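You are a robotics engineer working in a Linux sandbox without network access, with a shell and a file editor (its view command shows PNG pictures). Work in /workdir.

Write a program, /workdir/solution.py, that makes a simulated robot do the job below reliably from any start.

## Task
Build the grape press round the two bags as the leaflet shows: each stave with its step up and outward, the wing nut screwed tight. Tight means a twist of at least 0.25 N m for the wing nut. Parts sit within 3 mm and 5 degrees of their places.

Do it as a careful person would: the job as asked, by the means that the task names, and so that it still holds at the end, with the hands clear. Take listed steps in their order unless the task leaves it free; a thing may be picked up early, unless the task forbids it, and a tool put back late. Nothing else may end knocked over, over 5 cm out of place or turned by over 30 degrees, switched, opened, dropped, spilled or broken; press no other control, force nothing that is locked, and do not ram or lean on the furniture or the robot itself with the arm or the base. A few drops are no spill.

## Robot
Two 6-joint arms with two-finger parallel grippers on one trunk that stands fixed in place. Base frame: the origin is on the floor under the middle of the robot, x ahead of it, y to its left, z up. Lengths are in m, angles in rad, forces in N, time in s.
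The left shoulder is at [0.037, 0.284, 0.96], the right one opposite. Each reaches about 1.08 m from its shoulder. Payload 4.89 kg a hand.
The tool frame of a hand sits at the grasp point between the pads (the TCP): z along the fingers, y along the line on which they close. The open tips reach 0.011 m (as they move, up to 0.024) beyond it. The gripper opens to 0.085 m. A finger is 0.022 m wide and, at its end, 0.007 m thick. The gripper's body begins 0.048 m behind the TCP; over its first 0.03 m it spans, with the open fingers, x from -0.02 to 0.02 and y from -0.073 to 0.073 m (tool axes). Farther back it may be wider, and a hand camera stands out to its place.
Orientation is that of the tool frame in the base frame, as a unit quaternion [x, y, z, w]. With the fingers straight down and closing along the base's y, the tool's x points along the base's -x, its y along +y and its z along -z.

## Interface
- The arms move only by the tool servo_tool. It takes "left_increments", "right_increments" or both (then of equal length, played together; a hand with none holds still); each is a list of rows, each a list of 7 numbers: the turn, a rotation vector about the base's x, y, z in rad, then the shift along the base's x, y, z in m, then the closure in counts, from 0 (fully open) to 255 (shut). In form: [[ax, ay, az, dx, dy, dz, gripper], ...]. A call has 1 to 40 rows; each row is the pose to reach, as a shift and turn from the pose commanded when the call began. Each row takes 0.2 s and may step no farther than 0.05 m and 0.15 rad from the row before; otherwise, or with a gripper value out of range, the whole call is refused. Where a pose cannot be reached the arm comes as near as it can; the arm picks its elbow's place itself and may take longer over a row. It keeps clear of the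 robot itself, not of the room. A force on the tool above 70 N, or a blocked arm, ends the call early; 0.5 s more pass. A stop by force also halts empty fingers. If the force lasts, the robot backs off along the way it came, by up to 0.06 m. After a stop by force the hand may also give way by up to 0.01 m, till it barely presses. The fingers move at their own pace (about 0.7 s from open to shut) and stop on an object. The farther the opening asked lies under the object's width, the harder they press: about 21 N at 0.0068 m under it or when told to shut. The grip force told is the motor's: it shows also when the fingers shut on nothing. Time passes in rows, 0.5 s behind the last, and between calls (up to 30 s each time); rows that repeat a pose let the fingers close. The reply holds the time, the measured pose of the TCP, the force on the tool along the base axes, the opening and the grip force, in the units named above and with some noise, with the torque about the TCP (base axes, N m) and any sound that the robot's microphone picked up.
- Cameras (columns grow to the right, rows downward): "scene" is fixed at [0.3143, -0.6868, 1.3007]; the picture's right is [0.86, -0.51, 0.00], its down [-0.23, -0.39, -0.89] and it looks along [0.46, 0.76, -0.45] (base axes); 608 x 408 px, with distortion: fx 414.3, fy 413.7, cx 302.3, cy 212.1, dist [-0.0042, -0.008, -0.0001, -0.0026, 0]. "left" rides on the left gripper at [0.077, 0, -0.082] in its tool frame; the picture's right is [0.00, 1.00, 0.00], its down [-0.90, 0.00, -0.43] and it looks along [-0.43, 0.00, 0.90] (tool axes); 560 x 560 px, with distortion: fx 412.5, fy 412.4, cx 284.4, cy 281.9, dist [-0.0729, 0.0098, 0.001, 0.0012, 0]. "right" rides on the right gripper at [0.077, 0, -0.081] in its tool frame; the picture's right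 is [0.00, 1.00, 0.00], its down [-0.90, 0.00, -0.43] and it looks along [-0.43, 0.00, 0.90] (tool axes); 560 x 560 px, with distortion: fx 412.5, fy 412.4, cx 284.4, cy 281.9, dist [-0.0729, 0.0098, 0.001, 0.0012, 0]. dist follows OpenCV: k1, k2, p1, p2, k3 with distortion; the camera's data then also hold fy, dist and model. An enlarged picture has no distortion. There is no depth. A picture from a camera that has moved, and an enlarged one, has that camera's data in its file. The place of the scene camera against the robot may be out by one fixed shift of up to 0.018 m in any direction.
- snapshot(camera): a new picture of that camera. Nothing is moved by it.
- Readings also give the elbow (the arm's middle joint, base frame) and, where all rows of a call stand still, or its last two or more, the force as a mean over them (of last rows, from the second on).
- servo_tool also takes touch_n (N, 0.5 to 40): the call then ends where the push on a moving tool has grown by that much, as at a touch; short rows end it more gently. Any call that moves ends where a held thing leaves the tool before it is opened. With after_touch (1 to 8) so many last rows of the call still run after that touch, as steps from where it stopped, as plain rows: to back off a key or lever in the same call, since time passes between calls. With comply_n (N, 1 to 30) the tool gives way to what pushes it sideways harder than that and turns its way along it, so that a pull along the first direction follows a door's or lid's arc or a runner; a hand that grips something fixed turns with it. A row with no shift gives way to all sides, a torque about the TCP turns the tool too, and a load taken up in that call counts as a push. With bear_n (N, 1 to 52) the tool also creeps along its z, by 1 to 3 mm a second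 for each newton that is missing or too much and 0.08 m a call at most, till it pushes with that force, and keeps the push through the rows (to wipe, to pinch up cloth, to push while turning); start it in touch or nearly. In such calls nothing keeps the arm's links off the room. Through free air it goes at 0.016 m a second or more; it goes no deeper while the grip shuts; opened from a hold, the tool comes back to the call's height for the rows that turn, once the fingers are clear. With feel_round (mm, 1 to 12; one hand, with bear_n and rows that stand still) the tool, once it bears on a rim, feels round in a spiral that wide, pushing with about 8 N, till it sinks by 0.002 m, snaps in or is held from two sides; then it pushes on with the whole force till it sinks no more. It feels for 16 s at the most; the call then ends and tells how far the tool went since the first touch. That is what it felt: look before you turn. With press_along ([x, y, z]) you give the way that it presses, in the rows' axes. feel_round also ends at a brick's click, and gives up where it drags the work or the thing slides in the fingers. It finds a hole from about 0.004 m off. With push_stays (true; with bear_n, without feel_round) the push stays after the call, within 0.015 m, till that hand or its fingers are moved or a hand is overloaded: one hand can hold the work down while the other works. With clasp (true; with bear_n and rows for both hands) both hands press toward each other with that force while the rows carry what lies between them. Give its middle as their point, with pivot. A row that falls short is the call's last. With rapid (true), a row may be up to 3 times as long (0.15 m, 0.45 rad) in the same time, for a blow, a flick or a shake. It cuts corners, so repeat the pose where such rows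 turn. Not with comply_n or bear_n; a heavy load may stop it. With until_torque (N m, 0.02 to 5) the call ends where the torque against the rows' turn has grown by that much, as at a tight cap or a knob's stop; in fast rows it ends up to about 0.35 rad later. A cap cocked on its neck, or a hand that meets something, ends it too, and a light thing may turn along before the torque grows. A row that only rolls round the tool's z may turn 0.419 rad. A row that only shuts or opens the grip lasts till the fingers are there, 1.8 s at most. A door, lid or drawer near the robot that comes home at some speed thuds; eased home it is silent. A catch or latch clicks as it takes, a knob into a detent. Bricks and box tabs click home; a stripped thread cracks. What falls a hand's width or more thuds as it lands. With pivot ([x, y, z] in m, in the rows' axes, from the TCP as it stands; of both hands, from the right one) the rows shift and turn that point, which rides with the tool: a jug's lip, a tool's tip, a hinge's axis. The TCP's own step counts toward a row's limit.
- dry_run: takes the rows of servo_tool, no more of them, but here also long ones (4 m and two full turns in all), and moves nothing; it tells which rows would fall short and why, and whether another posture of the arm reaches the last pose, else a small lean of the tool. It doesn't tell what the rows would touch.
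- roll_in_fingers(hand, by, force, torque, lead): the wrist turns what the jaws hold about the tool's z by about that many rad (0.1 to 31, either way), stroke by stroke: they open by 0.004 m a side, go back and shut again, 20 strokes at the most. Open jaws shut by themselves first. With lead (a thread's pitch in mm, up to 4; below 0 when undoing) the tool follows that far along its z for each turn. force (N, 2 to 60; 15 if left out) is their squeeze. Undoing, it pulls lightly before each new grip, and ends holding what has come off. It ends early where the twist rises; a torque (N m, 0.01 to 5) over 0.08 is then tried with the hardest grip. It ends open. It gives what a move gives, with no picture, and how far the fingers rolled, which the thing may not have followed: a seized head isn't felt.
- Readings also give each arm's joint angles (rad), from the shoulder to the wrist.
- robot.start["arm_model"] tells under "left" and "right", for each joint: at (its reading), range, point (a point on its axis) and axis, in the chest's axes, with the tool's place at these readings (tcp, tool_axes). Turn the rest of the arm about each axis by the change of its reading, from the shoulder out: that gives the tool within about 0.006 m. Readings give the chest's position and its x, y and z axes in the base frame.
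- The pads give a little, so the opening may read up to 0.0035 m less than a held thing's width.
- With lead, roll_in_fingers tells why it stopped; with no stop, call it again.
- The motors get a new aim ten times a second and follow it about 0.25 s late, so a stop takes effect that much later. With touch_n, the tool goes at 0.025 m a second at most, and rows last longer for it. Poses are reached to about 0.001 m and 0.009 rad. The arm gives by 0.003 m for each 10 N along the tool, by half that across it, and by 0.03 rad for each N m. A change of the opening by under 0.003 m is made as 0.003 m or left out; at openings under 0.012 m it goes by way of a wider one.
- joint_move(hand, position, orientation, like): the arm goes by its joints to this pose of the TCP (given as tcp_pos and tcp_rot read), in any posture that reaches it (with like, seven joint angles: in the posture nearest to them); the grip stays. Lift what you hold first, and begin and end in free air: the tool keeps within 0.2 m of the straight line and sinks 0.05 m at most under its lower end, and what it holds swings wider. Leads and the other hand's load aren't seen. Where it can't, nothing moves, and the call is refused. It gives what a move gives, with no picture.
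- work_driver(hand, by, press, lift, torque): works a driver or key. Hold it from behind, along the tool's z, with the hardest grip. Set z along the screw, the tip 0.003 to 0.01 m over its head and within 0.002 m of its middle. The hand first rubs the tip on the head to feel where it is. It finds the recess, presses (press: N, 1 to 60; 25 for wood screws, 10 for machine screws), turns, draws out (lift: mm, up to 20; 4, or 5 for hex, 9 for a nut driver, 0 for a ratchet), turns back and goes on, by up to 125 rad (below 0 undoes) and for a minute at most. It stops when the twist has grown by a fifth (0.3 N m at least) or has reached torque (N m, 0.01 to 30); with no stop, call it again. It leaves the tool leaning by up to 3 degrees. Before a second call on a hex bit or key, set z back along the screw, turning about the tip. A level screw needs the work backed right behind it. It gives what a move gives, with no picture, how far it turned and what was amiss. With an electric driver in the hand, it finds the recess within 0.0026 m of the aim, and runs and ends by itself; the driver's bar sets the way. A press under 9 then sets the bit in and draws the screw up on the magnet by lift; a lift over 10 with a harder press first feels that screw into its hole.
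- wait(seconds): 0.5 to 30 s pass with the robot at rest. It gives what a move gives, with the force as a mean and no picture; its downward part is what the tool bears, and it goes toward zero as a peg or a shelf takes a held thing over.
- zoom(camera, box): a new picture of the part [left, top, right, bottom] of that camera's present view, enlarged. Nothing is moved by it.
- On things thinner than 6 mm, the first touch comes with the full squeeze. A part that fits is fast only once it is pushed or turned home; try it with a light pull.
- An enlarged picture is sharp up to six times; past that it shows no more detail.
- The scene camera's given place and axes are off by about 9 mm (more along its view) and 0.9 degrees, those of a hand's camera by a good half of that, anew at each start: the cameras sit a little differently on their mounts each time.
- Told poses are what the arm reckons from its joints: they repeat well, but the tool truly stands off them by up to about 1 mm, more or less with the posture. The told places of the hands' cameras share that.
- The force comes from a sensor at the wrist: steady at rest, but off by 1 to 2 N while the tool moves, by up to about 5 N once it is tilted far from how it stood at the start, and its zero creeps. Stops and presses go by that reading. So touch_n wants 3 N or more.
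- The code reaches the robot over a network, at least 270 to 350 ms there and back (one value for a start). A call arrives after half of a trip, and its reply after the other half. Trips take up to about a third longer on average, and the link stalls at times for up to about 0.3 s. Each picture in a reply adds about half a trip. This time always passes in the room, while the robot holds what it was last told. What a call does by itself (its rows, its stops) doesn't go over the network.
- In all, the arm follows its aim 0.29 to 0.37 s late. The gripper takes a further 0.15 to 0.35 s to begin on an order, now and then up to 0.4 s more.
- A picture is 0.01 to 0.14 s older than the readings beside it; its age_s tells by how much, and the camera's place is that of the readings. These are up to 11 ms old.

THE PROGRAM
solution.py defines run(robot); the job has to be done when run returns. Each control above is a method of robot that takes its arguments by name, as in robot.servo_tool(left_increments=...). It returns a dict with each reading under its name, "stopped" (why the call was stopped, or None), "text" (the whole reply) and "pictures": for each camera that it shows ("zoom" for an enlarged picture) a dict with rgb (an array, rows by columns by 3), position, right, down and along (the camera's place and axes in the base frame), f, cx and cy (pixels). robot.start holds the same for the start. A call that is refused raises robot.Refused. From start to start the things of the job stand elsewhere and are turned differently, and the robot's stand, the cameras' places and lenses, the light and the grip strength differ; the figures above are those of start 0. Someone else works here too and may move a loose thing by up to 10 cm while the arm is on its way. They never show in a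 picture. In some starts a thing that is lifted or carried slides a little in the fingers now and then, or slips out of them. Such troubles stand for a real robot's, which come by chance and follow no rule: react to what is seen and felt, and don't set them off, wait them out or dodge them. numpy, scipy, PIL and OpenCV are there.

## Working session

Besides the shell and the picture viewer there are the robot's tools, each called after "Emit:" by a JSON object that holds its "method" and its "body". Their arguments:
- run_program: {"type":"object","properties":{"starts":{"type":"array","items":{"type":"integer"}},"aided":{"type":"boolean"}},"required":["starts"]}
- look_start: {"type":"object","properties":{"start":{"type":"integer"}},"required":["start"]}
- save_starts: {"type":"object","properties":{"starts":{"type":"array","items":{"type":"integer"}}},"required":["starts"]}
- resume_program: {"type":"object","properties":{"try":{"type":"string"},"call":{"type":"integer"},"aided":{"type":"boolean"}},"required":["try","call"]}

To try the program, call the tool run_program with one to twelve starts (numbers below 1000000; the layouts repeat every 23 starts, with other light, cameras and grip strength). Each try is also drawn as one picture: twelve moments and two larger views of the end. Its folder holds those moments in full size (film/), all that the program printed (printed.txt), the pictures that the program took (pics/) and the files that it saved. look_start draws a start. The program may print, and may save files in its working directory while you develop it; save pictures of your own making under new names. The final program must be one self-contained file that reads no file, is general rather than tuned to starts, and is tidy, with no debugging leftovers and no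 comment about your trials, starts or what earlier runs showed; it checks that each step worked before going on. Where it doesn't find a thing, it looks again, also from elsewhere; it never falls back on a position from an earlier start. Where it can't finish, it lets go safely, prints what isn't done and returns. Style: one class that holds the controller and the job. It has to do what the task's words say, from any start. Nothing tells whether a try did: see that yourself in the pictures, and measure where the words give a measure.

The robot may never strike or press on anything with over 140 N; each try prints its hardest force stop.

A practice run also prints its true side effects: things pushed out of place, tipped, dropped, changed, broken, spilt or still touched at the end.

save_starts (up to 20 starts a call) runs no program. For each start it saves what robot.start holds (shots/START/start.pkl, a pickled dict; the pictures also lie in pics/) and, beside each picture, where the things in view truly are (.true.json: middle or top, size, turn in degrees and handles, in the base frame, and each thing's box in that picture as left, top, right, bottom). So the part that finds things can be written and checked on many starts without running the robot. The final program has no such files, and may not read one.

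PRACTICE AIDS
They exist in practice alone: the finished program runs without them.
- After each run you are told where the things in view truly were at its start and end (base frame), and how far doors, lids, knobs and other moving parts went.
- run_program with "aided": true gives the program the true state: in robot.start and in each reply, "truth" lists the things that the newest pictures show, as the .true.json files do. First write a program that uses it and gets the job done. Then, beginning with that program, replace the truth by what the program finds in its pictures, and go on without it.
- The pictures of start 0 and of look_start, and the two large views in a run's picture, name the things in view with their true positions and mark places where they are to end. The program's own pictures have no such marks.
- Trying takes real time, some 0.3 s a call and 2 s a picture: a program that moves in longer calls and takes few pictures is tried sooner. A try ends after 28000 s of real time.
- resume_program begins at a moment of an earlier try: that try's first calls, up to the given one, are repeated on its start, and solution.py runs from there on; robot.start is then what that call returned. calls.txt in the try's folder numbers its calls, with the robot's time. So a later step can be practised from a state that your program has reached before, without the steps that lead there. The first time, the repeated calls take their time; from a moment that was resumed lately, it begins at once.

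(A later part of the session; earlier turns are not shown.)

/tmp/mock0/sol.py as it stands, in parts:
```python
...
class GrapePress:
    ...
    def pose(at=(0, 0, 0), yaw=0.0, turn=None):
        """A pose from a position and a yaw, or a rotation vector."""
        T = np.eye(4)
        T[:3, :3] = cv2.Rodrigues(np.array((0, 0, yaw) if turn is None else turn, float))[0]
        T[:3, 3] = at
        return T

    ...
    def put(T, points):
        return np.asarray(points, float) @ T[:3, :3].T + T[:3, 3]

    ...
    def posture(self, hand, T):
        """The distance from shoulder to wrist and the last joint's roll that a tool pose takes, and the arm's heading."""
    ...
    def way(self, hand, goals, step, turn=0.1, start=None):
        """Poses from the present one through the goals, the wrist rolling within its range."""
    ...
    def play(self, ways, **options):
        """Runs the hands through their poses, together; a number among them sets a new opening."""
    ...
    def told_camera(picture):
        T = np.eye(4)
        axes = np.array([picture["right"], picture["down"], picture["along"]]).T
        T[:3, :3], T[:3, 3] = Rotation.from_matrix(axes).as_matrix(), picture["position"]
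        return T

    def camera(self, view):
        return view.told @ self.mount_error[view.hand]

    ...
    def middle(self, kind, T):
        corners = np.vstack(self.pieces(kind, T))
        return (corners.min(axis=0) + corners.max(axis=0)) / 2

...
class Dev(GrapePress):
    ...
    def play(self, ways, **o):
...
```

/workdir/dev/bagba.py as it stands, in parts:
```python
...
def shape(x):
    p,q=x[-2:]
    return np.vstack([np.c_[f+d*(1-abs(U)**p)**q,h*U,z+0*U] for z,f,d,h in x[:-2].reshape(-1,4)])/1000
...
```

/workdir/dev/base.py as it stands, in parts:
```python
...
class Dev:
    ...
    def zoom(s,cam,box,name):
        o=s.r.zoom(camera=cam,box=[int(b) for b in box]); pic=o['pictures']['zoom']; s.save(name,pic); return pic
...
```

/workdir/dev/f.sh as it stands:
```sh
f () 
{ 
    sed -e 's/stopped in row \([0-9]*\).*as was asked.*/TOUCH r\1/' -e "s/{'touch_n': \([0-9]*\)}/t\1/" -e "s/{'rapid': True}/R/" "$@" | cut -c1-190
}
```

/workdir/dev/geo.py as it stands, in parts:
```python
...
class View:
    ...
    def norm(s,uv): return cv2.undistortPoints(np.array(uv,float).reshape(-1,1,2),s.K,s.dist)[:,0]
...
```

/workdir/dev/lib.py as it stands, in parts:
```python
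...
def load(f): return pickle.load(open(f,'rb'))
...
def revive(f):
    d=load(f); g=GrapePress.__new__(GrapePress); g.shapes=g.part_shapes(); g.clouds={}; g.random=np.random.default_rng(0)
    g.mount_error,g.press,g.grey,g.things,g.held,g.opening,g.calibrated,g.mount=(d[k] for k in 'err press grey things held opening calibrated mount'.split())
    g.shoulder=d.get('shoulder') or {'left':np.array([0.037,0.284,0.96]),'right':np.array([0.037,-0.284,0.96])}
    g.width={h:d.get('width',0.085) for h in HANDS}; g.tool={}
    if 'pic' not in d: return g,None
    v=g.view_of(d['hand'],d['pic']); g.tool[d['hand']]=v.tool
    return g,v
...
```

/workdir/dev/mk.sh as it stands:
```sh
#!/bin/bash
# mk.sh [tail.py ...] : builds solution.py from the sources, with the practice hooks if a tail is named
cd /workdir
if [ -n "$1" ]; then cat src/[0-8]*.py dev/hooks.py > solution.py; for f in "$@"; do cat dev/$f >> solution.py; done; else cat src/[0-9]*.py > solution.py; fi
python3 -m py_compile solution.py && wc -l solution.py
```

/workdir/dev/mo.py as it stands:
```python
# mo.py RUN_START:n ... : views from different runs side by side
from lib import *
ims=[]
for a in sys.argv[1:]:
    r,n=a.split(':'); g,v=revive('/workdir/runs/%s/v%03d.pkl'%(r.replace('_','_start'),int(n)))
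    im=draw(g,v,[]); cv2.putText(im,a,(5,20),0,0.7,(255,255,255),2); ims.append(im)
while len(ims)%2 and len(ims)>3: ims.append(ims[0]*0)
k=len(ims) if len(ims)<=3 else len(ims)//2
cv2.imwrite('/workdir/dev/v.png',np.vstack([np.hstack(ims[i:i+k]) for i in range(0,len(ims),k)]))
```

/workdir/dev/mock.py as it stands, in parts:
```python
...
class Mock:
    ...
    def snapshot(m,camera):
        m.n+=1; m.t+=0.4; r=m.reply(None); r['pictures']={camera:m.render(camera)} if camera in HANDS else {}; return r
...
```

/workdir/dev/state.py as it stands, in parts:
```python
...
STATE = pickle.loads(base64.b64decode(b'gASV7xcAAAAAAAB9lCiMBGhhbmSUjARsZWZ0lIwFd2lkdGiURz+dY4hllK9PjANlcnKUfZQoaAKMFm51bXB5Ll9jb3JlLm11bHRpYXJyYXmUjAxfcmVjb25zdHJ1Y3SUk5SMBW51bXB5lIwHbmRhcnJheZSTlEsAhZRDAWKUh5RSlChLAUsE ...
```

```bash
cd /workdir/dev && cat > arm.py <<'EOF'
from lib import *
st=load('/workdir/shots/0/start.pkl'); m=st['arm_model']['right']
for p,a in zip(m['point'],m['axis']): print(np.round(np.add(p,st['chest position']),3),np.round(a,2))
print(st['right_tcp_pos'],st['right_elbow'])
for r,n,dz in (('016_start0',111,91.3),('016_start14',267,53.1)):
    g,v=revive(f'/workdir/runs/{r}/v{n:03d}.pkl'); h=v.hand; T=v.tool.copy(); T[2,3]=0.74+dz/1000
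    axis=T[:3,2]; w2=T[:3,3]-0.242*axis; _,_,hd=g.posture(h,T); ahead=np.array([np.cos(hd),np.sin(hd),0]); left=np.cross((0,0,1),ahead)
    link=np.cross(axis,left); link/=norm(link); w1=w2-0.1*link; f=w1+0.134*left*(1 if h=='left' else -1)
    print(r,h,'tcp',T[:3,3],'w2',w2-(0,0,.74),'w1',w1-(0,0,.74),'forearm end',f-(0,0,.74),'press',g.press[h][:2,3])
    for t in g.things:
        c=g.middle(t.kind,t.pose)
        if min(norm((c-q)[:2]) for q in (w1,w2,f))<0.12: print('   ',t.kind,c-(0,0,.74))
EOF
python3 arm.py; grep -h "#112" ../runs/016_start0/log.txt | cut -c150-
```

```text
[ 0.06 -0.42  0.96] [0. 0. 1.]
[ 0.039 -0.283  0.96 ] [-0.15  0.99  0.  ]
[ 0.039 -0.283  0.96 ] [0. 0. 0.]
[ 0.051 -0.414  1.385] [-0.15  0.99  0.  ]
[ 0.438 -0.355  1.393] [ 0.15 -0.99  0.  ]
[ 0.419 -0.229  1.393] [-0.99 -0.15 -0.  ]
[ 0.518 -0.214  1.293] [ 0. -0. -1.]
[0.5178, -0.2143, 1.1506] [0.0511, -0.4139, 1.3849]
016_start0 right tcp [0.9877 0.0755 0.8313] w2 [0.8169 0.0337 0.2576] w1 [0.7529 0.0076 0.1853] forearm end [ 0.8035 -0.1165  0.1853] press [0.79   0.1497]
    rack [ 0.7675 -0.1113  0.0128]
    stave [ 0.7642 -0.2021  0.06  ]
    stave [ 0.7656 -0.1658  0.06  ]
    stave [ 0.7663 -0.1299  0.06  ]
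    stave [ 0.768  -0.0937  0.06  ]
    stave [ 0.7691 -0.058   0.06  ]
    stave [ 0.7706 -0.0222  0.06  ]
    board [ 0.6611 -0.0216  0.0137]
    bag [0.8209 0.149  0.0673]
016_start14 left tcp [0.9439 0.1512 0.7931] w2 [0.9596 0.3247 0.2211] w1 [0.8606 0.3204 0.2348] forearm end [0.8548 0.4543 0.2348] press [0.7904 0.1508]
    rack [0.7784 0.4587 0.0128]
    stave [0.7928 0.5476 0.06  ]
    stave [0.787  0.5122 0.06  ]
    stave [0.7811 0.4766 0.06  ]
    stave [0.7754 0.4412 0.06  ]
    stave [0.7697 0.4057 0.06  ]
    stave [0.7639 0.3703 0.06  ]
    hoop [0.9932 0.4248 0.0077]
    nut [0.8601 0.2541 0.0165]
the arm was blocked (forearm on something outside); the commanded pose is now the measured one
```

```bash
cd /workdir/dev && rm -f v.png; ls ../runs/016_start14/pics | tail -2; python3 mo.py 016_14:267 016_14:243 016_0:104; python3 -c "
import cv2,glob,numpy as np
a=cv2.imread('v.png'); ims=[cv2.imread(sorted(glob.glob('/workdir/runs/016_start%d/pics/*scene.png'%s))[-1]) for s in (14,0,7)]
b=np.hstack(ims); b=cv2.resize(b,(a.shape[1],int(b.shape[0]*a.shape[1]/b.shape[1]))); cv2.imwrite('v.png',np.vstack([a,b]))"; python3 - <<'EOF'
import json,glob
for s in range(0,20):
    out=set()
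    for f in glob.glob(f'/workdir/shots/{s}/pics/*.true.json'):
        for t in json.load(open(f))['things']:
            if not any(k in t['name'] for k in ('stave','bag','hoop','board')): out.add(t['name'])
    print(s,out,end='; ')
EOF
```

```text
693_scene.json
693_scene.png
0 set(); 1 set(); 2 set(); 3 set(); 4 set(); 5 set(); 6 set(); 7 set(); 8 set(); 9 set(); 10 set(); 11 set(); 12 set(); 13 set(); 14 set(); 15 set(); 16 set(); 17 set(); 18 set(); 19 set(); 
```

View /workdir/dev/v.png

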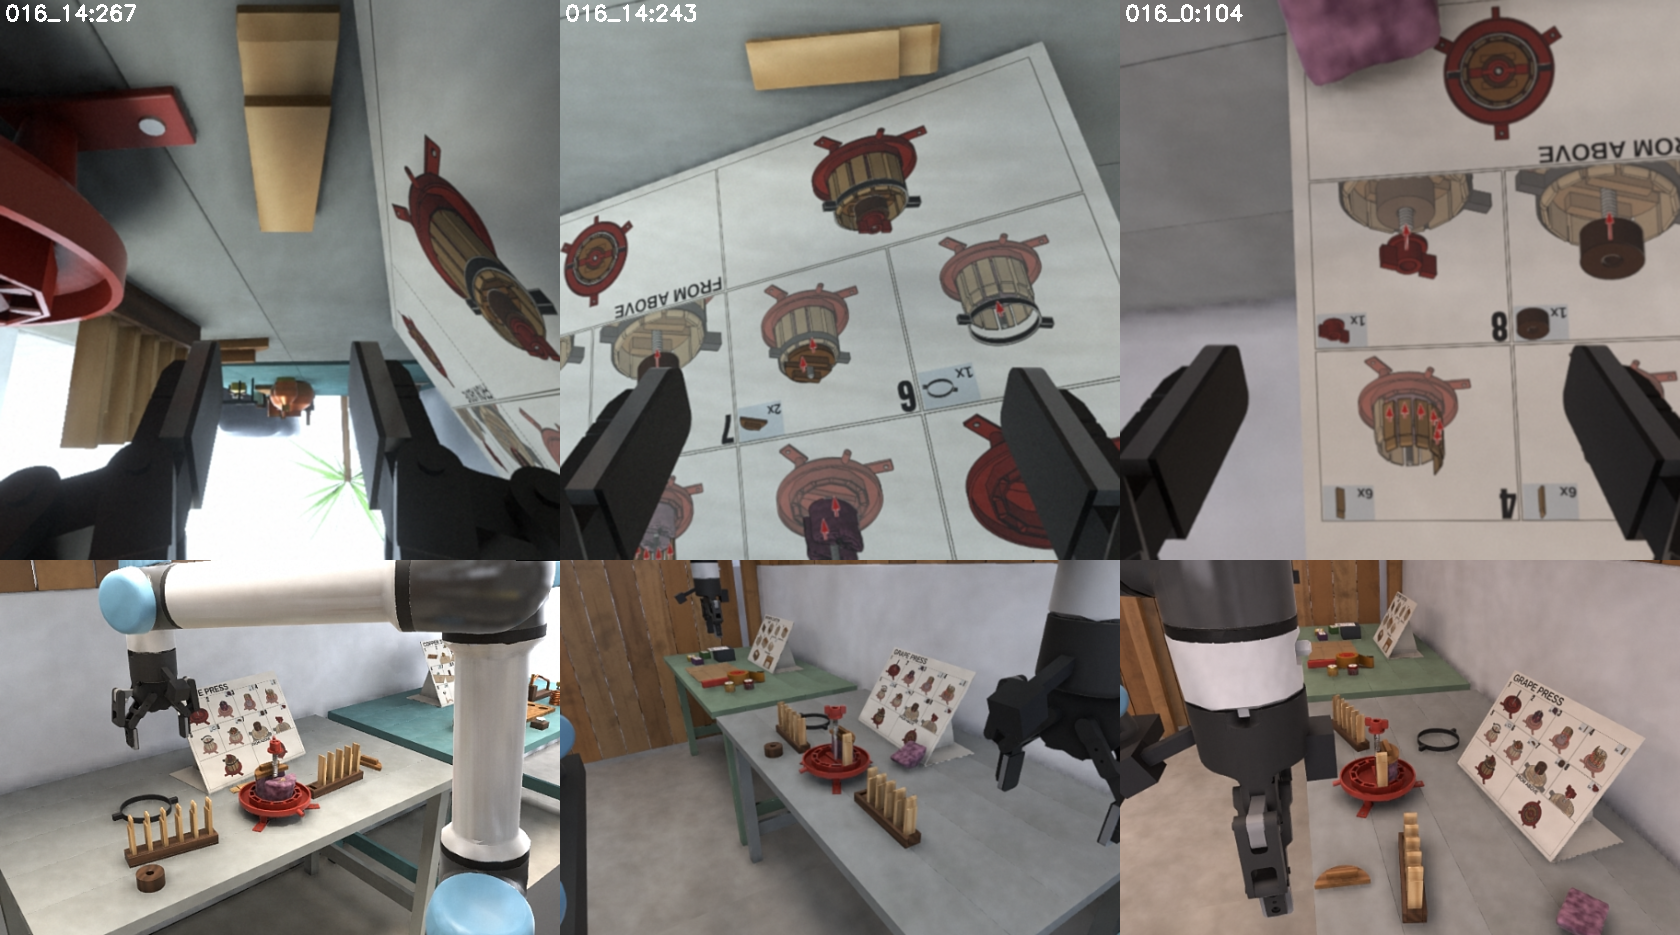

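```bash
cd /workdir && grep -h "^  #268\|^  #290\|^  #312\|^  #334" runs/016_start14/log.txt | cut -c1-420; grep -h "^TAKE #\(287\|309\|331\)" runs/016_start14/log.txt; sed -n '266,270p' runs/016_start14/calls.txt | cut -c1-300; cd dev; cat lf.py | head -30; python3 - <<'EOF'
from lib import *
g,v=revive('/workdir/runs/016_start14/v267.pkl'); print(np.round(v.tool,3)); print(g.camera(v)[:3,3])
# leaflet foot corners from views
g,v=revive('/workdir/runs/016_start14/v243.pkl')
def ray(v,u):
    C=g.camera(v); d=C[:3,:3]@np.r_[(np.array(u)-v.middle)/v.focus,1]; return C[:3,3]+d*(0.74-C[2,3])/d[2]
print(ray(v,(484,43)),ray(v,(2,216)))
EOF
```

```text
  #268 601.5s l {'touch_n': 6} z53.1 miss [ 0.2 -0.1 27. ] [ 0.3 -0.6  0.4] F [ 0.3  1.6 -1.4] T [-26.   1.  -2.] w37.2 stopped in row 11 (left hand): the force on the tool changed by as much as was asked; the commanded pose now lies on the row's line, as far along as the tool got
  #290 645.9s l {'touch_n': 6} z51.0 miss [ 1.1 -0.4 24.9] [-0.1 -0.4  0.5] F [ 0.5  1.4 -1.7] T [-26.   5.  -4.] w37.6 stopped in row 12 (left hand): the force on the tool changed by as much as was asked; the commanded pose now lies on the row's line, as far along as the tool got
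  #312 690.5s l {'touch_n': 6} z45.4 miss [ 0.8  0.3 19.3] [ 0.1 -0.3  0.3] F [ 0.1  1.4 -1.7] T [-26.  -1.   0.] w37.2 stopped in row 12 (left hand): the force on the tool changed by as much as was asked; the commanded pose now lies on the row's line, as far along as the tool got
  #334 735.8s l {'touch_n': 6} z41.4 miss [ 1.3 -0.1 15.3] [-0.   0.2  0.5] F [ 0.1  1.7 -1.2] T [-25.   0.   0.] w36.7 stopped in row 13 (left hand): the force on the tool changed by as much as was asked; the commanded pose now lies on the row's line, as far along as the tool got
TAKE #287 stave [938.  77.] left cost 16.5 bite [-0.  0. 54.] lean 46 slant -0 to d[  0. -61.  34.] r[  0.   0. -90.]
TAKE #309 stave [938.  77.] left cost 16.5 bite [ 0.  0. 54.] lean 46 slant -0 to d[  0. -61.  34.] r[  0.   0. -90.]
TAKE #331 stave [939.  76.] left cost 16.5 bite [ 0.  0. 54.] lean 46 slant -0 to d[  0. -61.  34.] r[  0.   0. -90.]
266 597.9 s servo_tool
267 598.3 s snapshot
268 601.5 s servo_tool
269 603.8 s servo_tool
270 607.8 s servo_tool
from lib import *
ims=[]
for s in SURVEYED[:12]:
    g,vs=surveyed(s); grid=g.table_grid((0.55,1.3,-0.7,0.8),0.003,0); tot=0;cnt=0
    for v in vs[2:6]:
        p=g.project(v,grid); ok=g.in_sight(v,p)[...,None]; tot=tot+g.sample(v.rgb,p)*ok; cnt=cnt+ok
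    im=np.clip(tot/np.maximum(cnt,1),0,255).astype(np.uint8)[::-1,::-1,::-1].copy()
    y=int((1.3-1.04)/0.003); im[y]=(0,255,0); cv2.putText(im,str(s),(5,20),0,0.7,(0,255,255),2); ims.append(im)
cv2.imwrite('v.png',np.vstack([np.hstack(ims[i:i+3]) for i in range(0,12,3)]))
[[ 0.063  0.996 -0.065  0.944]
 [ 0.691 -0.09  -0.717  0.151]
 [-0.72   0.    -0.694  0.835]
 [ 0.     0.     0.     1.   ]]
[0.9544 0.2566 0.8335]
[0.9567 0.2436 0.74  ] [ 1.0163 -0.1024  0.74  ]
```

```bash
cd /workdir && . dev/f.sh; seg(){ awk -v a="TAKE #$2 " -v n=$3 'index($0,a){p=1} p&&c++<n' runs/016_start$1/log.txt | grep -v "^  #.* [lr] R z3" | f | sed 's/ T \[[^]]*\]//'; echo; }; seg 6 60 13; seg 6 89 13;  seg 6 118 13; seg 11 60 13; seg 1 152 13; seg 5 222 13
```

```text
TAKE #60 bag [ 646. -134.] right cost 42.5 bite [40.  0. 34.] lean 30 slant 20 to d[-105.  -250.3    1.4] r[ 19.8  -0.8 126. ]
  #61 124.8s r R z110.5 miss [-0.3 -0.6 -0.2] [ 0.2 -0.3  0.1] F [-1.2 -0.3  1.4] w85.1 
  #63 129.2s r t6 z39.1 miss [ 0.9  0.7 -0.8] [-0.   0.2 -0.2] F [-1.  -1.   1.1] w85.1 
  #64 131.6s r  z39.2  F [-1.2 -1.1  1.1] w74.1 
  #65 134.3s r  z68.7 miss [ 0.6  0.  -0.5] [ 0. -0. -0.] F [-1.5 -0.9 -1.5] w74.1 
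  took True moved d[ 0.  -0.6  1. ] r[-0.7 -0.  -0. ] support 0.91
  #66 137.7s r R z270.9 miss [-0.6  0.6  0.8] [ 0.2 -0.2 -0. ] F [ 0.  -0.7 -0.3] w74.1 
  held v67 d[-1.   0.2 -0. ] r[-1.   2.4  0.2] origin [ 0.8  1.1 -1.2] support 0.65
  #69 149.2s r t6 z59.2 miss [ 0.3 -0.3 -0.7] [ 0.1 -0.3  0.1] F [-0.8 -0.7  0.1] w73.0 
  #70 151.6s r t8 z51.9 miss [-0.8 -0.3  4. ] [ 0.1 -0.6  0.1] F [ 0.  -0.7  3.9] w73.0 TOUCH r6
  #71 156.3s r  z106.9 miss [-0.   0.2 -0.8] [-0.2  0.4  0. ] F [-0.4 -1.1  1.6] w77.9 
  #72 159.7s r R z360.8 miss [0.  0.3 0.8] [ 0.2  0.2 -0.1] F [ 0.2 -0.1 -0.1] w84.7 
  #73 161.6s l R z389.5 miss [-0.3  0.2 -0.5] [-0.3  0.1 -0.2] F [ 0.8 -0.1 -0.3] w85.1 

TAKE #89 bag [ 679. -292.] right cost 42.6 bite [41.  0. 34.] lean 30 slant 20 to d[-105.  -250.3    1.4] r[ 19.8  -0.8 126. ]
  #90 193.2s r R z110.0 miss [ 0.4 -0.3 -0.8] [ 0.1  0.1 -0.1] F [-2.1 -0.6  0.6] w84.7 
  #92 197.6s r t6 z40.1 miss [0.7 0.4 0.2] [0.1 0.1 0.4] F [-2.2 -0.3  0.1] w84.7 
  #93 200.0s r  z40.2  F [-2.5  0.5  0.5] w73.7 
  #94 202.1s r  z69.6 miss [-0.5 -0.1 -0.6] [-0.1 -0.1 -0.1] F [-2.  -0.8 -2.5] w73.7 
  took True moved d[ 0.  -0.8  0.5] r[-0.6 -0.   0. ] support 0.83
  #95 205.3s r R z271.1 miss [0.2 0.2 0.3] [ 0.2 -0.1 -0. ] F [ 0.1 -0.7 -0.1] w73.7 
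  held v96 d[-1.2  0.  -0.3] r[-1.   2.7  0.2] origin [ 0.9  0.9 -1.6] support 0.66
  #98 217.3s r t6 z60.1 miss [-0.2 -0.4 -0.2] [ 0.1 -0.1 -0.1] F [-0.2 -0.9  0. ] w72.6 
  #99 219.7s r t8 z52.6 miss [-0.8  0.2  4.3] [ 0.2 -0.6 -0.2] F [ 0.4 -0.7  3.4] w72.6 TOUCH r6
  #100 224.5s r  z107.6 miss [ 0.3 -0.1 -0.8] [-0.4  0.6  0.6] F [-0.3 -0.8  1.2] w78.3 
  #101 227.6s r R z360.9 miss [-0.6  0.   0.9] [-0.1  0.1 -0.6] F [-0.4 -0.1  0.1] w85.1 
  #102 229.7s l R z389.6 miss [ 0.1  0.  -0.4] [-0.3  0.1 -0.1] F [ 1.1  0.1 -0.2] w85.1 

TAKE #118 bag [ 679. -293.] right cost 42.6 bite [40.  0. 34.] lean 30 slant 20 to d[-105.  -250.3    1.4] r[ 19.8  -0.8 126. ]
  #119 261.0s r R z110.8 miss [ 0.1 -0.1  0.1] [-0.   0.1  0.3] F [-2.1 -0.4 -0.2] w85.1 
  #121 265.4s r t6 z39.7 miss [ 0.7 -0.1 -0.2] [-0.   0.   0.1] F [-2.6 -0.7 -0.1] w85.1 
  #122 267.6s r  z40.0  F [-1.9 -0.4  0.1] w74.1 
  #123 269.5s r  z69.4 miss [-0.3  0.2 -0.6] [-0.   0.1  0. ] F [-2.6 -0.8 -2.9] w74.1 
  took True moved d[ 0.  -0.9  0.4] r[-0.7 -0.   0. ] support 0.89
  #124 272.7s r R z270.6 miss [ 0.2 -0.2 -0.2] [0.3 0.1 0.1] F [ 0.4 -1.  -0.5] w74.1 
  held v125 d[-1.   0.1 -0.6] r[-1.1  2.6  0.1] origin [ 1.   1.  -1.9] support 0.64
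  #127 284.3s r t6 z59.9 miss [-0.3 -0.  -0.3] [ 0.  -0.3  0. ] F [-0.4 -0.7  0.3] w74.1 
  #128 286.5s r t8 z51.5 miss [-0.8  0.5  3.3] [-0.3 -0.6 -0. ] F [-1.8 -1.7  7.3] w74.1 
  #129 291.5s r  z104.0 miss [ 0.2  0.2 -3.2] [0.2 0.9 0. ] F [-0.4 -0.9  1.1] w78.7 
  #130 294.7s r R z360.2 miss [-0.3 -0.7  0.2] [ 0.2 -0.1  0.1] F [-0.6  0.2 -0.5] w84.7 
  #131 296.8s l R z389.7 miss [ 0.2 -0.1 -0.3] [ 0.  -0.5 -0.2] F [ 0.8 -0.3 -0.4] w85.1 

TAKE #60 bag [ 979. -307.] right cost 41.6 bite [19.  0. 34.] lean 27 slant 20 to d[-123.4 -502.2   15.7] r[  2.4  21.  -43.4]
  #61 129.7s r R z110.2 miss [0.6 0.  0.1] [-0.1 -0.  -0.1] F [ 0.6  0.1 -0.5] w85.3 
  #63 134.3s r t6 z40.5 miss [-1.1  0.2  1. ] [-0.2 -0.   0. ] F [ 0.5 -1.  -0.7] w85.3 
  #64 136.8s r  z40.6  F [-0.2 -0.2 -0.6] w73.1 
  #65 138.9s r  z70.4 miss [ 0.2  0.1 -0.2] [0.1 0.  0. ] F [ 1.3 -1.  -3. ] w73.1 
  took True moved d[0.  0.3 0.3] r[ 0.1 -0.   0. ] support 0.96
  #66 142.6s r R z268.8 miss [-0.1  0.3  0.2] [-0.1  0.2  0.2] F [ 1.1  3.  -3.4] w73.1 
  held v67 d[-0.2  0.3 -1.2] r[-0.1 -0.2 -0.3] origin [ 0.   0.3 -1.3] support 0.79
  #69 153.9s r t6 z58.1 miss [ 0.2 -0.6  0.1] [ 0.2  0.1 -0. ] F [ 0.2  3.2 -2.4] w73.1 
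  #70 156.5s r t8 z51.1 miss [-0.2  0.   5.1] [-0.2 -0.3 -0.1] F [1.7 3.1 0.8] w73.1 TOUCH r7
  #71 161.2s r  z108.6 miss [-0.2  0.3 -0.2] [0.4 0.2 0.1] F [ 0.9  3.6 -1.4] w78.5 
  #72 164.2s r R z360.8 miss [-0.3  0.2  0.8] [-0.2 -0.   0.2] F [0.6 0.6 0. ] w85.3 
  #73 167.2s l R z390.0 miss [0. 0. 0.] [ 0.1 -0.   0. ] F [ 0.2  0.1 -0.1] w85.3 

TAKE #152 bag [698. 408.] left cost 24.3 bite [18.  0. 34.] lean 17 slant -14 to d[-143.8  435.2   17.9] r[-12.5  19.3  -8.1]
  #153 354.6s l R z115.5 miss [0.2 0.4 0.3] [-0.1 -0.   0.2] F [ 0.7  0.2 -0.2] w85.1 
  #155 359.4s l t6 z42.5 miss [-0.  -0.3  0.9] [-0.1 -0.3  0.1] F [ 0.  -0.6  1.7] w85.1 
  #156 361.7s l  z43.0  F [ 0.9 -1.3  2.8] w73.3 
  #157 363.8s l  z71.6 miss [-0.4 -0.4 -1.4] [ 0.1 -0.  -0.1] F [ 0.8  0.  -3.7] w73.3 
  took True moved d[ 0.1 -0.3  0. ] r[-0. -0. -0.] support 0.96
  #158 366.9s l R z269.9 miss [-0.3  0.   0.2] [0.2 0.4 0.2] F [-0.5 -0.5 -2.6] w71.3 
  held v159 d[1.  0.7 1.4] r[2.6 1.2 0.1] origin [ 0.9  1.  -0.5] support 0.57
  #161 379.0s l t6 z59.1 miss [-0.2 -0.4 -0.5] [-0.  -0.1  0.1] F [-0.7 -0.1 -1.2] w71.3 
  #162 381.3s l t8 z52.5 miss [ 0.9 -0.1  4.9] [-0.  -0.2 -0.3] F [ 0.1 -0.1  0.6] w71.3 TOUCH r6
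  #163 386.4s l  z108.1 miss [-0.6  0.2 -0.5] [-0.1  0.6  0.6] F [-1.3 -0.5 -1.6] w80.9 
  #164 389.4s l R z360.4 miss [-0.8  0.1  0.4] [ 0.  -0.3 -0.1] F [ 0.1 -0.5 -0.6] w85.1 
  #165 392.3s l R z389.7 miss [ 0.4 -0.8 -0.3] [ 0.2 -0.1 -0.2] F [ 0.1  0.8 -0.6] w85.1 

TAKE #222 board [ 823. -251.] right cost 14.6 bite [31. -0.  6.] lean 46 slant 0 to d[-147.9 -162.2   51.5] r[69.9 41.5 51.3]
  #223 508.2s r R z95.8 miss [0.8 0.4 0.2] [0.3 0.1 0. ] F [-1.7  1.1  0. ] w64.9 
  #225 512.2s r t6 z36.9 miss [ 0.5 -0.5 -0.2] [-0.1 -0.   0.1] F [-2.   0.7  0.1] w64.9 
  #226 514.9s r  z37.0  F [-1.7  0.7  0.1] w45.3 
  #227 516.9s r  z66.3 miss [ 0.1  0.  -0.7] [ 0. -0. -0.] F [-1.5  1.  -0.7] w45.3 
  took True moved d[ 0.1 -0.   0. ] r[-0.   0.   0.1] support 0.98
  #228 521.0s r R z285.1 miss [0.3 0.1 0.3] [ 0.3 -0.3  0.2] F [-1.6  0.2 -0.5] w45.3 
  held v229 d[-0.1 -0.1  1.1] r[-0.2 -0.1  0.1] origin [-0.2 -0.1  1. ] support 0.89
  #231 532.4s r t6 z74.9 miss [-0.3  0.2 -0.7] [ 0.1  0.2 -0.1] F [-1.2  0.3 -0.2] w45.3 
  #232 534.5s r t8 z65.5 miss [-0.3  0.4  1.9] [-0.2 -0.5 -0.2] F [-1.9  0.8  2.8] w45.3 
  #233 537.3s r  z108.6 miss [ 0.  -0.3 -1.9] [0.4 0.3 0.1] F [-1.1  0.7 -0.3] w50.8  heard: thud
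  #234 541.5s r R z360.5 miss [ 0.  -0.3  0.5] [0.3 0.2 0.1] F [-0.5  0.3  0.1] w84.9  heard: thud
  #235 543.5s l R z389.5 miss [ 0.6  0.4 -0.5] [ 0.   0.3 -0.1] F [ 0.3 -0.3  0. ] w84.9 
```

```bash
cd /workdir && cat dev/embed.py; python3 dev/embed.py runs/016_start6 v067.pkl; cat > dev/t_exp.py <<'EOF'
def run(robot):
    g = Dev(robot, STATE); h = 'right'; ims = []
    p = robot.snapshot(camera='scene')['pictures']['scene']; C = g.told_camera(p); L = g.put(inv(C), g.tool[h][:3, 3]); u = L[:2] / L[2] * p['f'] + (p['cx'], p['cy'])
    box = [int(u[0] - 45), int(u[1] - 45), int(u[0] + 45), int(u[1] + 45)]
    def shot():
        ims.append(cv2.resize(robot.zoom(camera='scene', box=box)['pictures']['zoom']['rgb'], (400, 400), interpolation=cv2.INTER_AREA))
    shot(); T = g.tool[h]; g.held[h] = None
    g.play({h: [0.078, 0.078]}); shot()
    for k in (0.08, 0.16, 0.25, 0.4, 0.6, 1.0):
        g.play({h: g.way(h, [g.pose(T[:3, 2] * (-0.06, -0.06, -0.02) * k) @ T], 0.005)}); shot()
    cv2.imwrite('steps.png', np.vstack([np.hstack(ims[:4]), np.hstack(ims[4:])])[..., ::-1])
EOF
dev/mk.sh state.py t_exp.py
```

```text
# embed.py run_dir file.pkl : writes dev/state.py, the saved state for a resumed try
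import sys,pickle,base64,re,numpy as np
d=pickle.load(open(sys.argv[1]+'/'+sys.argv[2],'rb')); d.pop('pic',None)
s=int(re.search(r'start(\d+)',sys.argv[1]).group(1))
if 'shoulder' not in d:
    st=pickle.load(open(f'/workdir/shots/{s}/start.pkl','rb'))
    d['shoulder']={h:np.add(st['chest position'],st['arm_model'][h]['point'][0]) for h in ('left','right')}
open('/workdir/dev/state.py','w').write('\nimport base64\nSTATE = pickle.loads(base64.b64decode(%r))\n'%base64.b64encode(pickle.dumps(d)))
1588 solution.py
```

Emit:
{"method": "resume_program", "body": {"try": "016_start6", "call": 70}}

```text
start 6: the program ran to its end; ended at 167 s after 17 calls; force stops 0; side effects: none; picture: runs/017_start6/film.png
truly, at the start (base frame, m): grape bag middle [0.934, -0.123, 0.774], turned 114.0 degrees; grape bag middle [0.657, -0.099, 0.774], turned -92.0 degrees; basket stave middle [0.74, 0.302, 0.8], turned -171.0 degrees; basket stave middle [0.745, 0.266, 0.8], turned -171.0 degrees; basket stave middle [0.751, 0.231, 0.8], turned -171.0 degrees; basket stave middle [0.756, 0.195, 0.8], turned -171.0 degrees; basket stave middle [0.761, 0.16, 0.8], turned -171.0 degrees; basket stave middle [0.767, 0.124, 0.8], turned -171.0 degrees; basket stave middle [0.795, -0.265, 0.8], turned 20.0 degrees; basket stave middle [0.808, -0.299, 0.8], turned 20.0 degrees; basket stave middle [0.82, -0.333, 0.8], turned 20.0 degrees; basket stave middle [0.833, -0.367, 0.8], turned 20.0 degrees; basket stave middle [0.845, -0.4, 0.8], turned 20.0 degrees; basket stave middle [0.857, -0.434, 0.8], turned 20.0 degrees; iron hoop middle [0.94, 0.104, 0.748], turned 87.0 degrees; half round board middle [0.953, -0.276, 0.754], turned -138.0 degrees
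truly, at the end (base frame, m): grape bag middle [0.934, -0.123, 0.774], turned 114.0 degrees; grape bag middle [0.699, -0.319, 0.76], turned 39.0 degrees; basket stave middle [0.74, 0.302, 0.8], turned -171.0 degrees; basket stave middle [0.745, 0.266, 0.8], turned -171.0 degrees; basket stave middle [0.751, 0.231, 0.8], turned -171.0 degrees; basket stave middle [0.756, 0.195, 0.8], turned -171.0 degrees; basket stave middle [0.761, 0.16, 0.8], turned -171.0 degrees; basket stave middle [0.767, 0.124, 0.8], turned -171.0 degrees; basket stave middle [0.795, -0.265, 0.8], turned 20.0 degrees; basket stave middle [0.808, -0.299, 0.8], turned 20.0 degrees; basket stave middle [0.82, -0.333, 0.8], turned 20.0 degrees; basket stave middle [0.833, -0.367, 0.8], turned 20.0 degrees; basket stave middle [0.845, -0.4, 0.8], turned 20.0 degrees; basket stave middle [0.857, -0.434, 0.8], turned 20.0 degrees; iron hoop middle [0.94, 0.104, 0.748], turned 87.0 degrees; half round board middle [0.953, -0.276, 0.754], turned -138.0 degrees
```

View /workdir/runs/017_start6/steps.png

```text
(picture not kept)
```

```bash
cd /workdir && . dev/f.sh; f runs/017_start6/log.txt
```

```text
  #1 155.4s r  z52.4  F [-0.6 -0.8  2.2] T [19.  7.  3.] w77.9 
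  #2 157.0s r  z52.2 miss [-0.3  0.6 -0.7] [ 0.2  0.3 -0.1] F [-0.3 -0.6  2.6] T [20. 17.  6.] w77.9 
  #3 158.6s r  z53.7 miss [-0.  -0.1 -0. ] [-0.2 -0.  -0.2] F [-0.1 -0.9  2.5] T [23. 14. 10.] w77.9 
  #4 160.2s r  z54.8 miss [-0.  -0.   0.1] [ 0.1 -0.5  0.4] F [-0.3 -0.8  2.2] T [22. 14.  6.] w77.9 
  #5 162.1s r  z56.3 miss [-0.4  0.1 -0. ] [-0.1 -0.1 -0.2] F [-0.4 -0.7  2.3] T [20. 16.  5.] w77.9 
  #6 164.0s r  z58.6 miss [0.4 0.1 0.1] [ 0.1  0.2 -0.1] F [-0.1 -0.7  2. ] T [18. 10.  3.] w77.9 
  #7 166.3s r  z62.6 miss [ 0.4 -0.2 -0.2] [ 0.1  0.2 -0.1] F [-0.3 -0.8  1.9] T [19. 10.  6.] w77.9 
```

```bash
cd /workdir && . dev/f.sh; seg(){ awk -v a="TAKE #$2 " -v n=$3 'index($0,a){p=1} p&&c++<n' runs/016_start$1/log.txt | grep -v "^  #.* [lr] R z3" | f | sed 's/ T \[[^]]*\]//'; echo; }; seg 14 546 7; seg 4 116 4; seg 8 34 4; seg 10 22 5; seg 4 60 9; grep -h "seated" runs/016_start14/log.txt | head -5; grep -n "drag #71" -A5 runs/016_start14/log.txt | f | cut -c1-150
```

```text
TAKE #546 nut [661. 309.] left cost 19.1 bite [ 0.  0. 22.] lean 46 slant -0 to d[-130.9  160.4    2.4] r[  9.2  -2.9 157.1]
  #547 1187.5s l R z95.6 miss [-0.7 -0.7 -0.1] [ 0.1  0.1 -0.3] F [ 0.  -0.8  0.3] w78.4 
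  #549 1191.7s l t6 z31.3 miss [ 0.7 -0.7 -0.4] [0.1 0.1 0. ] F [-0.2 -0.9  0.7] w78.4 
  #550 1193.9s l  z31.3  F [-0.2 -1.   0.2] w0.0 
  #551 1197.1s l  z76.8 miss [ 0.  -0.1  0.5] [-0.  -0.1 -0. ] F [-0.2 -0.7 -0.3] w78.0 
  took False moved d[-0.2 -0.3 -0.5] r[-0.3  0.   0.1] support 0.73
  #552 1200.4s l R z360.3 miss [0.  0.1 0.3] [ 0.1 -0.2 -0.1] F [-0.2 -0.4  0.1] w84.8 

TAKE #116 bag [ 661. -391.] right cost 6.6 bite [ 29. -22.  40.] lean 10 slant 0 to d[ 0.6  0.  34. ] r[0. 0. 0.]
  #117 255.0s l R z360.3 miss [-0.2 -0.4  0.3] [ 0.   0.2 -0.2] F [-0.3  0.  -0.2] w85.3 
  #118 258.4s r R z109.3 miss [-0.1  0.6  0.1] [ 0.2 -0.1  0.2] F [-0.5  0.4  0.4] w60.0 
  took False moved d[0. 0. 0.] r[ 0. -0.  0.] support 0.00

TAKE #34 bag [ 713. -290.] right cost 6.3 bite [ 29. -24.  40.] lean 10 slant 0 to d[ 0.6  0.  34. ] r[0. 0. 0.]
  #35 84.0s r R z120.3 miss [0.3 0.1 0.4] [ 0.  -0.2 -0. ] F [-0.7 -0.3  0.7] w59.2 
  took False moved d[0. 0. 0.] r[0. 0. 0.] support 0.00
  #37 88.0s r R z359.4 miss [-0.2 -0.1 -0.6] [0.  0.3 0.2] F [0.  0.3 0.1] w85.1 

TAKE #22 bag [ 989. -134.] right cost 7.4 bite [ 29. -24.  40.] lean 10 slant 0 to d[ 0.6  0.  34. ] r[0. 0. 0.]
  #23 45.5s l R z360.6 miss [-1.6  0.2  0.6] [-0.3  0.   0.2] F [ 0.4  0.2 -0.2] w85.1 
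  #24 49.6s r R z109.3 miss [-0.3  0.2 -0. ] [ 0.1  0.2 -0.2] F [-0.6 -0.8  0.8] w59.2 
  took False moved d[ 0. -0.  0.] r[0. 0. 0.] support 0.00
  #26 54.2s r R z360.1 miss [-0.8  0.   0.1] [ 0.2 -0.   0.1] F [ 0.  -0.2  0.1] w85.1 

TAKE #60 bag [ 836. -163.] right cost 43.8 bite [19.  0. 34.] lean 27 slant 20 to d[-138.9 -503.7   15.8] r[ 8.9 18.6 -5.7]
  #61 130.4s r R z109.9 miss [ 0.8  0.3 -0.2] [ 0.1 -0.1 -0.2] F [-0.5 -0.7  0.3] w80.0 
  #63 135.1s r t6 z39.5 miss [-0.4  0.1 -0. ] [ 0.1 -0.1  0.1] F [-0.4 -0.8  0.5] w80.0 
  #64 137.3s r  z39.6  F [-0.7 -1.1  0.8] w73.9 
  #65 139.4s r  z69.4 miss [-0.1  0.2 -0.2] [-0.1  0.1  0.1] F [-0.4 -0.8 -2.3] w73.9 
  took True moved d[-0.1 -1.4 -0.4] r[-1.2  0.1 -0. ] support 0.88
  #66 143.3s r R z268.8 miss [0.4 0.1 0.3] [ 0.  -0.3 -0.1] F [-0.8  3.9  0.2] w58.3 stopped in row 14 (right hand): the held thing left the tool; the commanded pose is no
  #67 147.9s r  z281.5 miss [-0.4  0.2  0. ] [ 0.   0.  -0.1] F [-0.2  3.6  0.5] w85.3 
  #68 150.2s r R z360.5 miss [ 0.  -0.1  0.5] [ 0.1 -0.2  0.1] F [0.1 0.7 0.2] w85.3 

  seated 0.94 d[1.  0.4 0.6] r[-0.5  0.1  2.7] True
  seated 0.94 d[ 0.3  0.9 -0.2] r[ 0.1  0.3 -1.2] True
  seated 0.89 d[-0.8 -0.  -1.1] r[ 0.2 -0.2  0.2] True
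67:NOTE drag #71 bag [ 741. -108.   33.] [-60.  -0.]
68-  #72 168.6s l R z360.0 miss [-0.6  0.2  0. ] [-0.2  0.  -0.2] F [ 0.   0.3 -0.2] T [-5. -3. -1.] w85.2 
69-  #73 171.0s r R z231.3 miss [-0.1  0.4 -0.2] [ 0.1  0.1 -0.2] F [ 0.7  0.  -0.4] T [-1.  9.  2.] w0.0 
70-  #74 177.9s r t4 z92.2 miss [0.5 0.1 5.4] [ 0.1  0.2 -0.2] F [-0.4  0.3  0.8] T [-2. -4.  2.] w0.0 TOUCH r29
71-  #75 182.9s r {'bear_n': 6} z99.8 miss [-0.4  0.1  7.6] [ 0.1 -0.2 -0. ] F [-0.1 -0.1  2.2] T [7. 8. 2.] w0.0 
72-  #76 185.2s r  z143.8 miss [-0.1 -0.3 -1. ] [-0.   0.1  0. ] F [0.6 0.3 0. ] T [-4.  9.  1.] w0.0 
```

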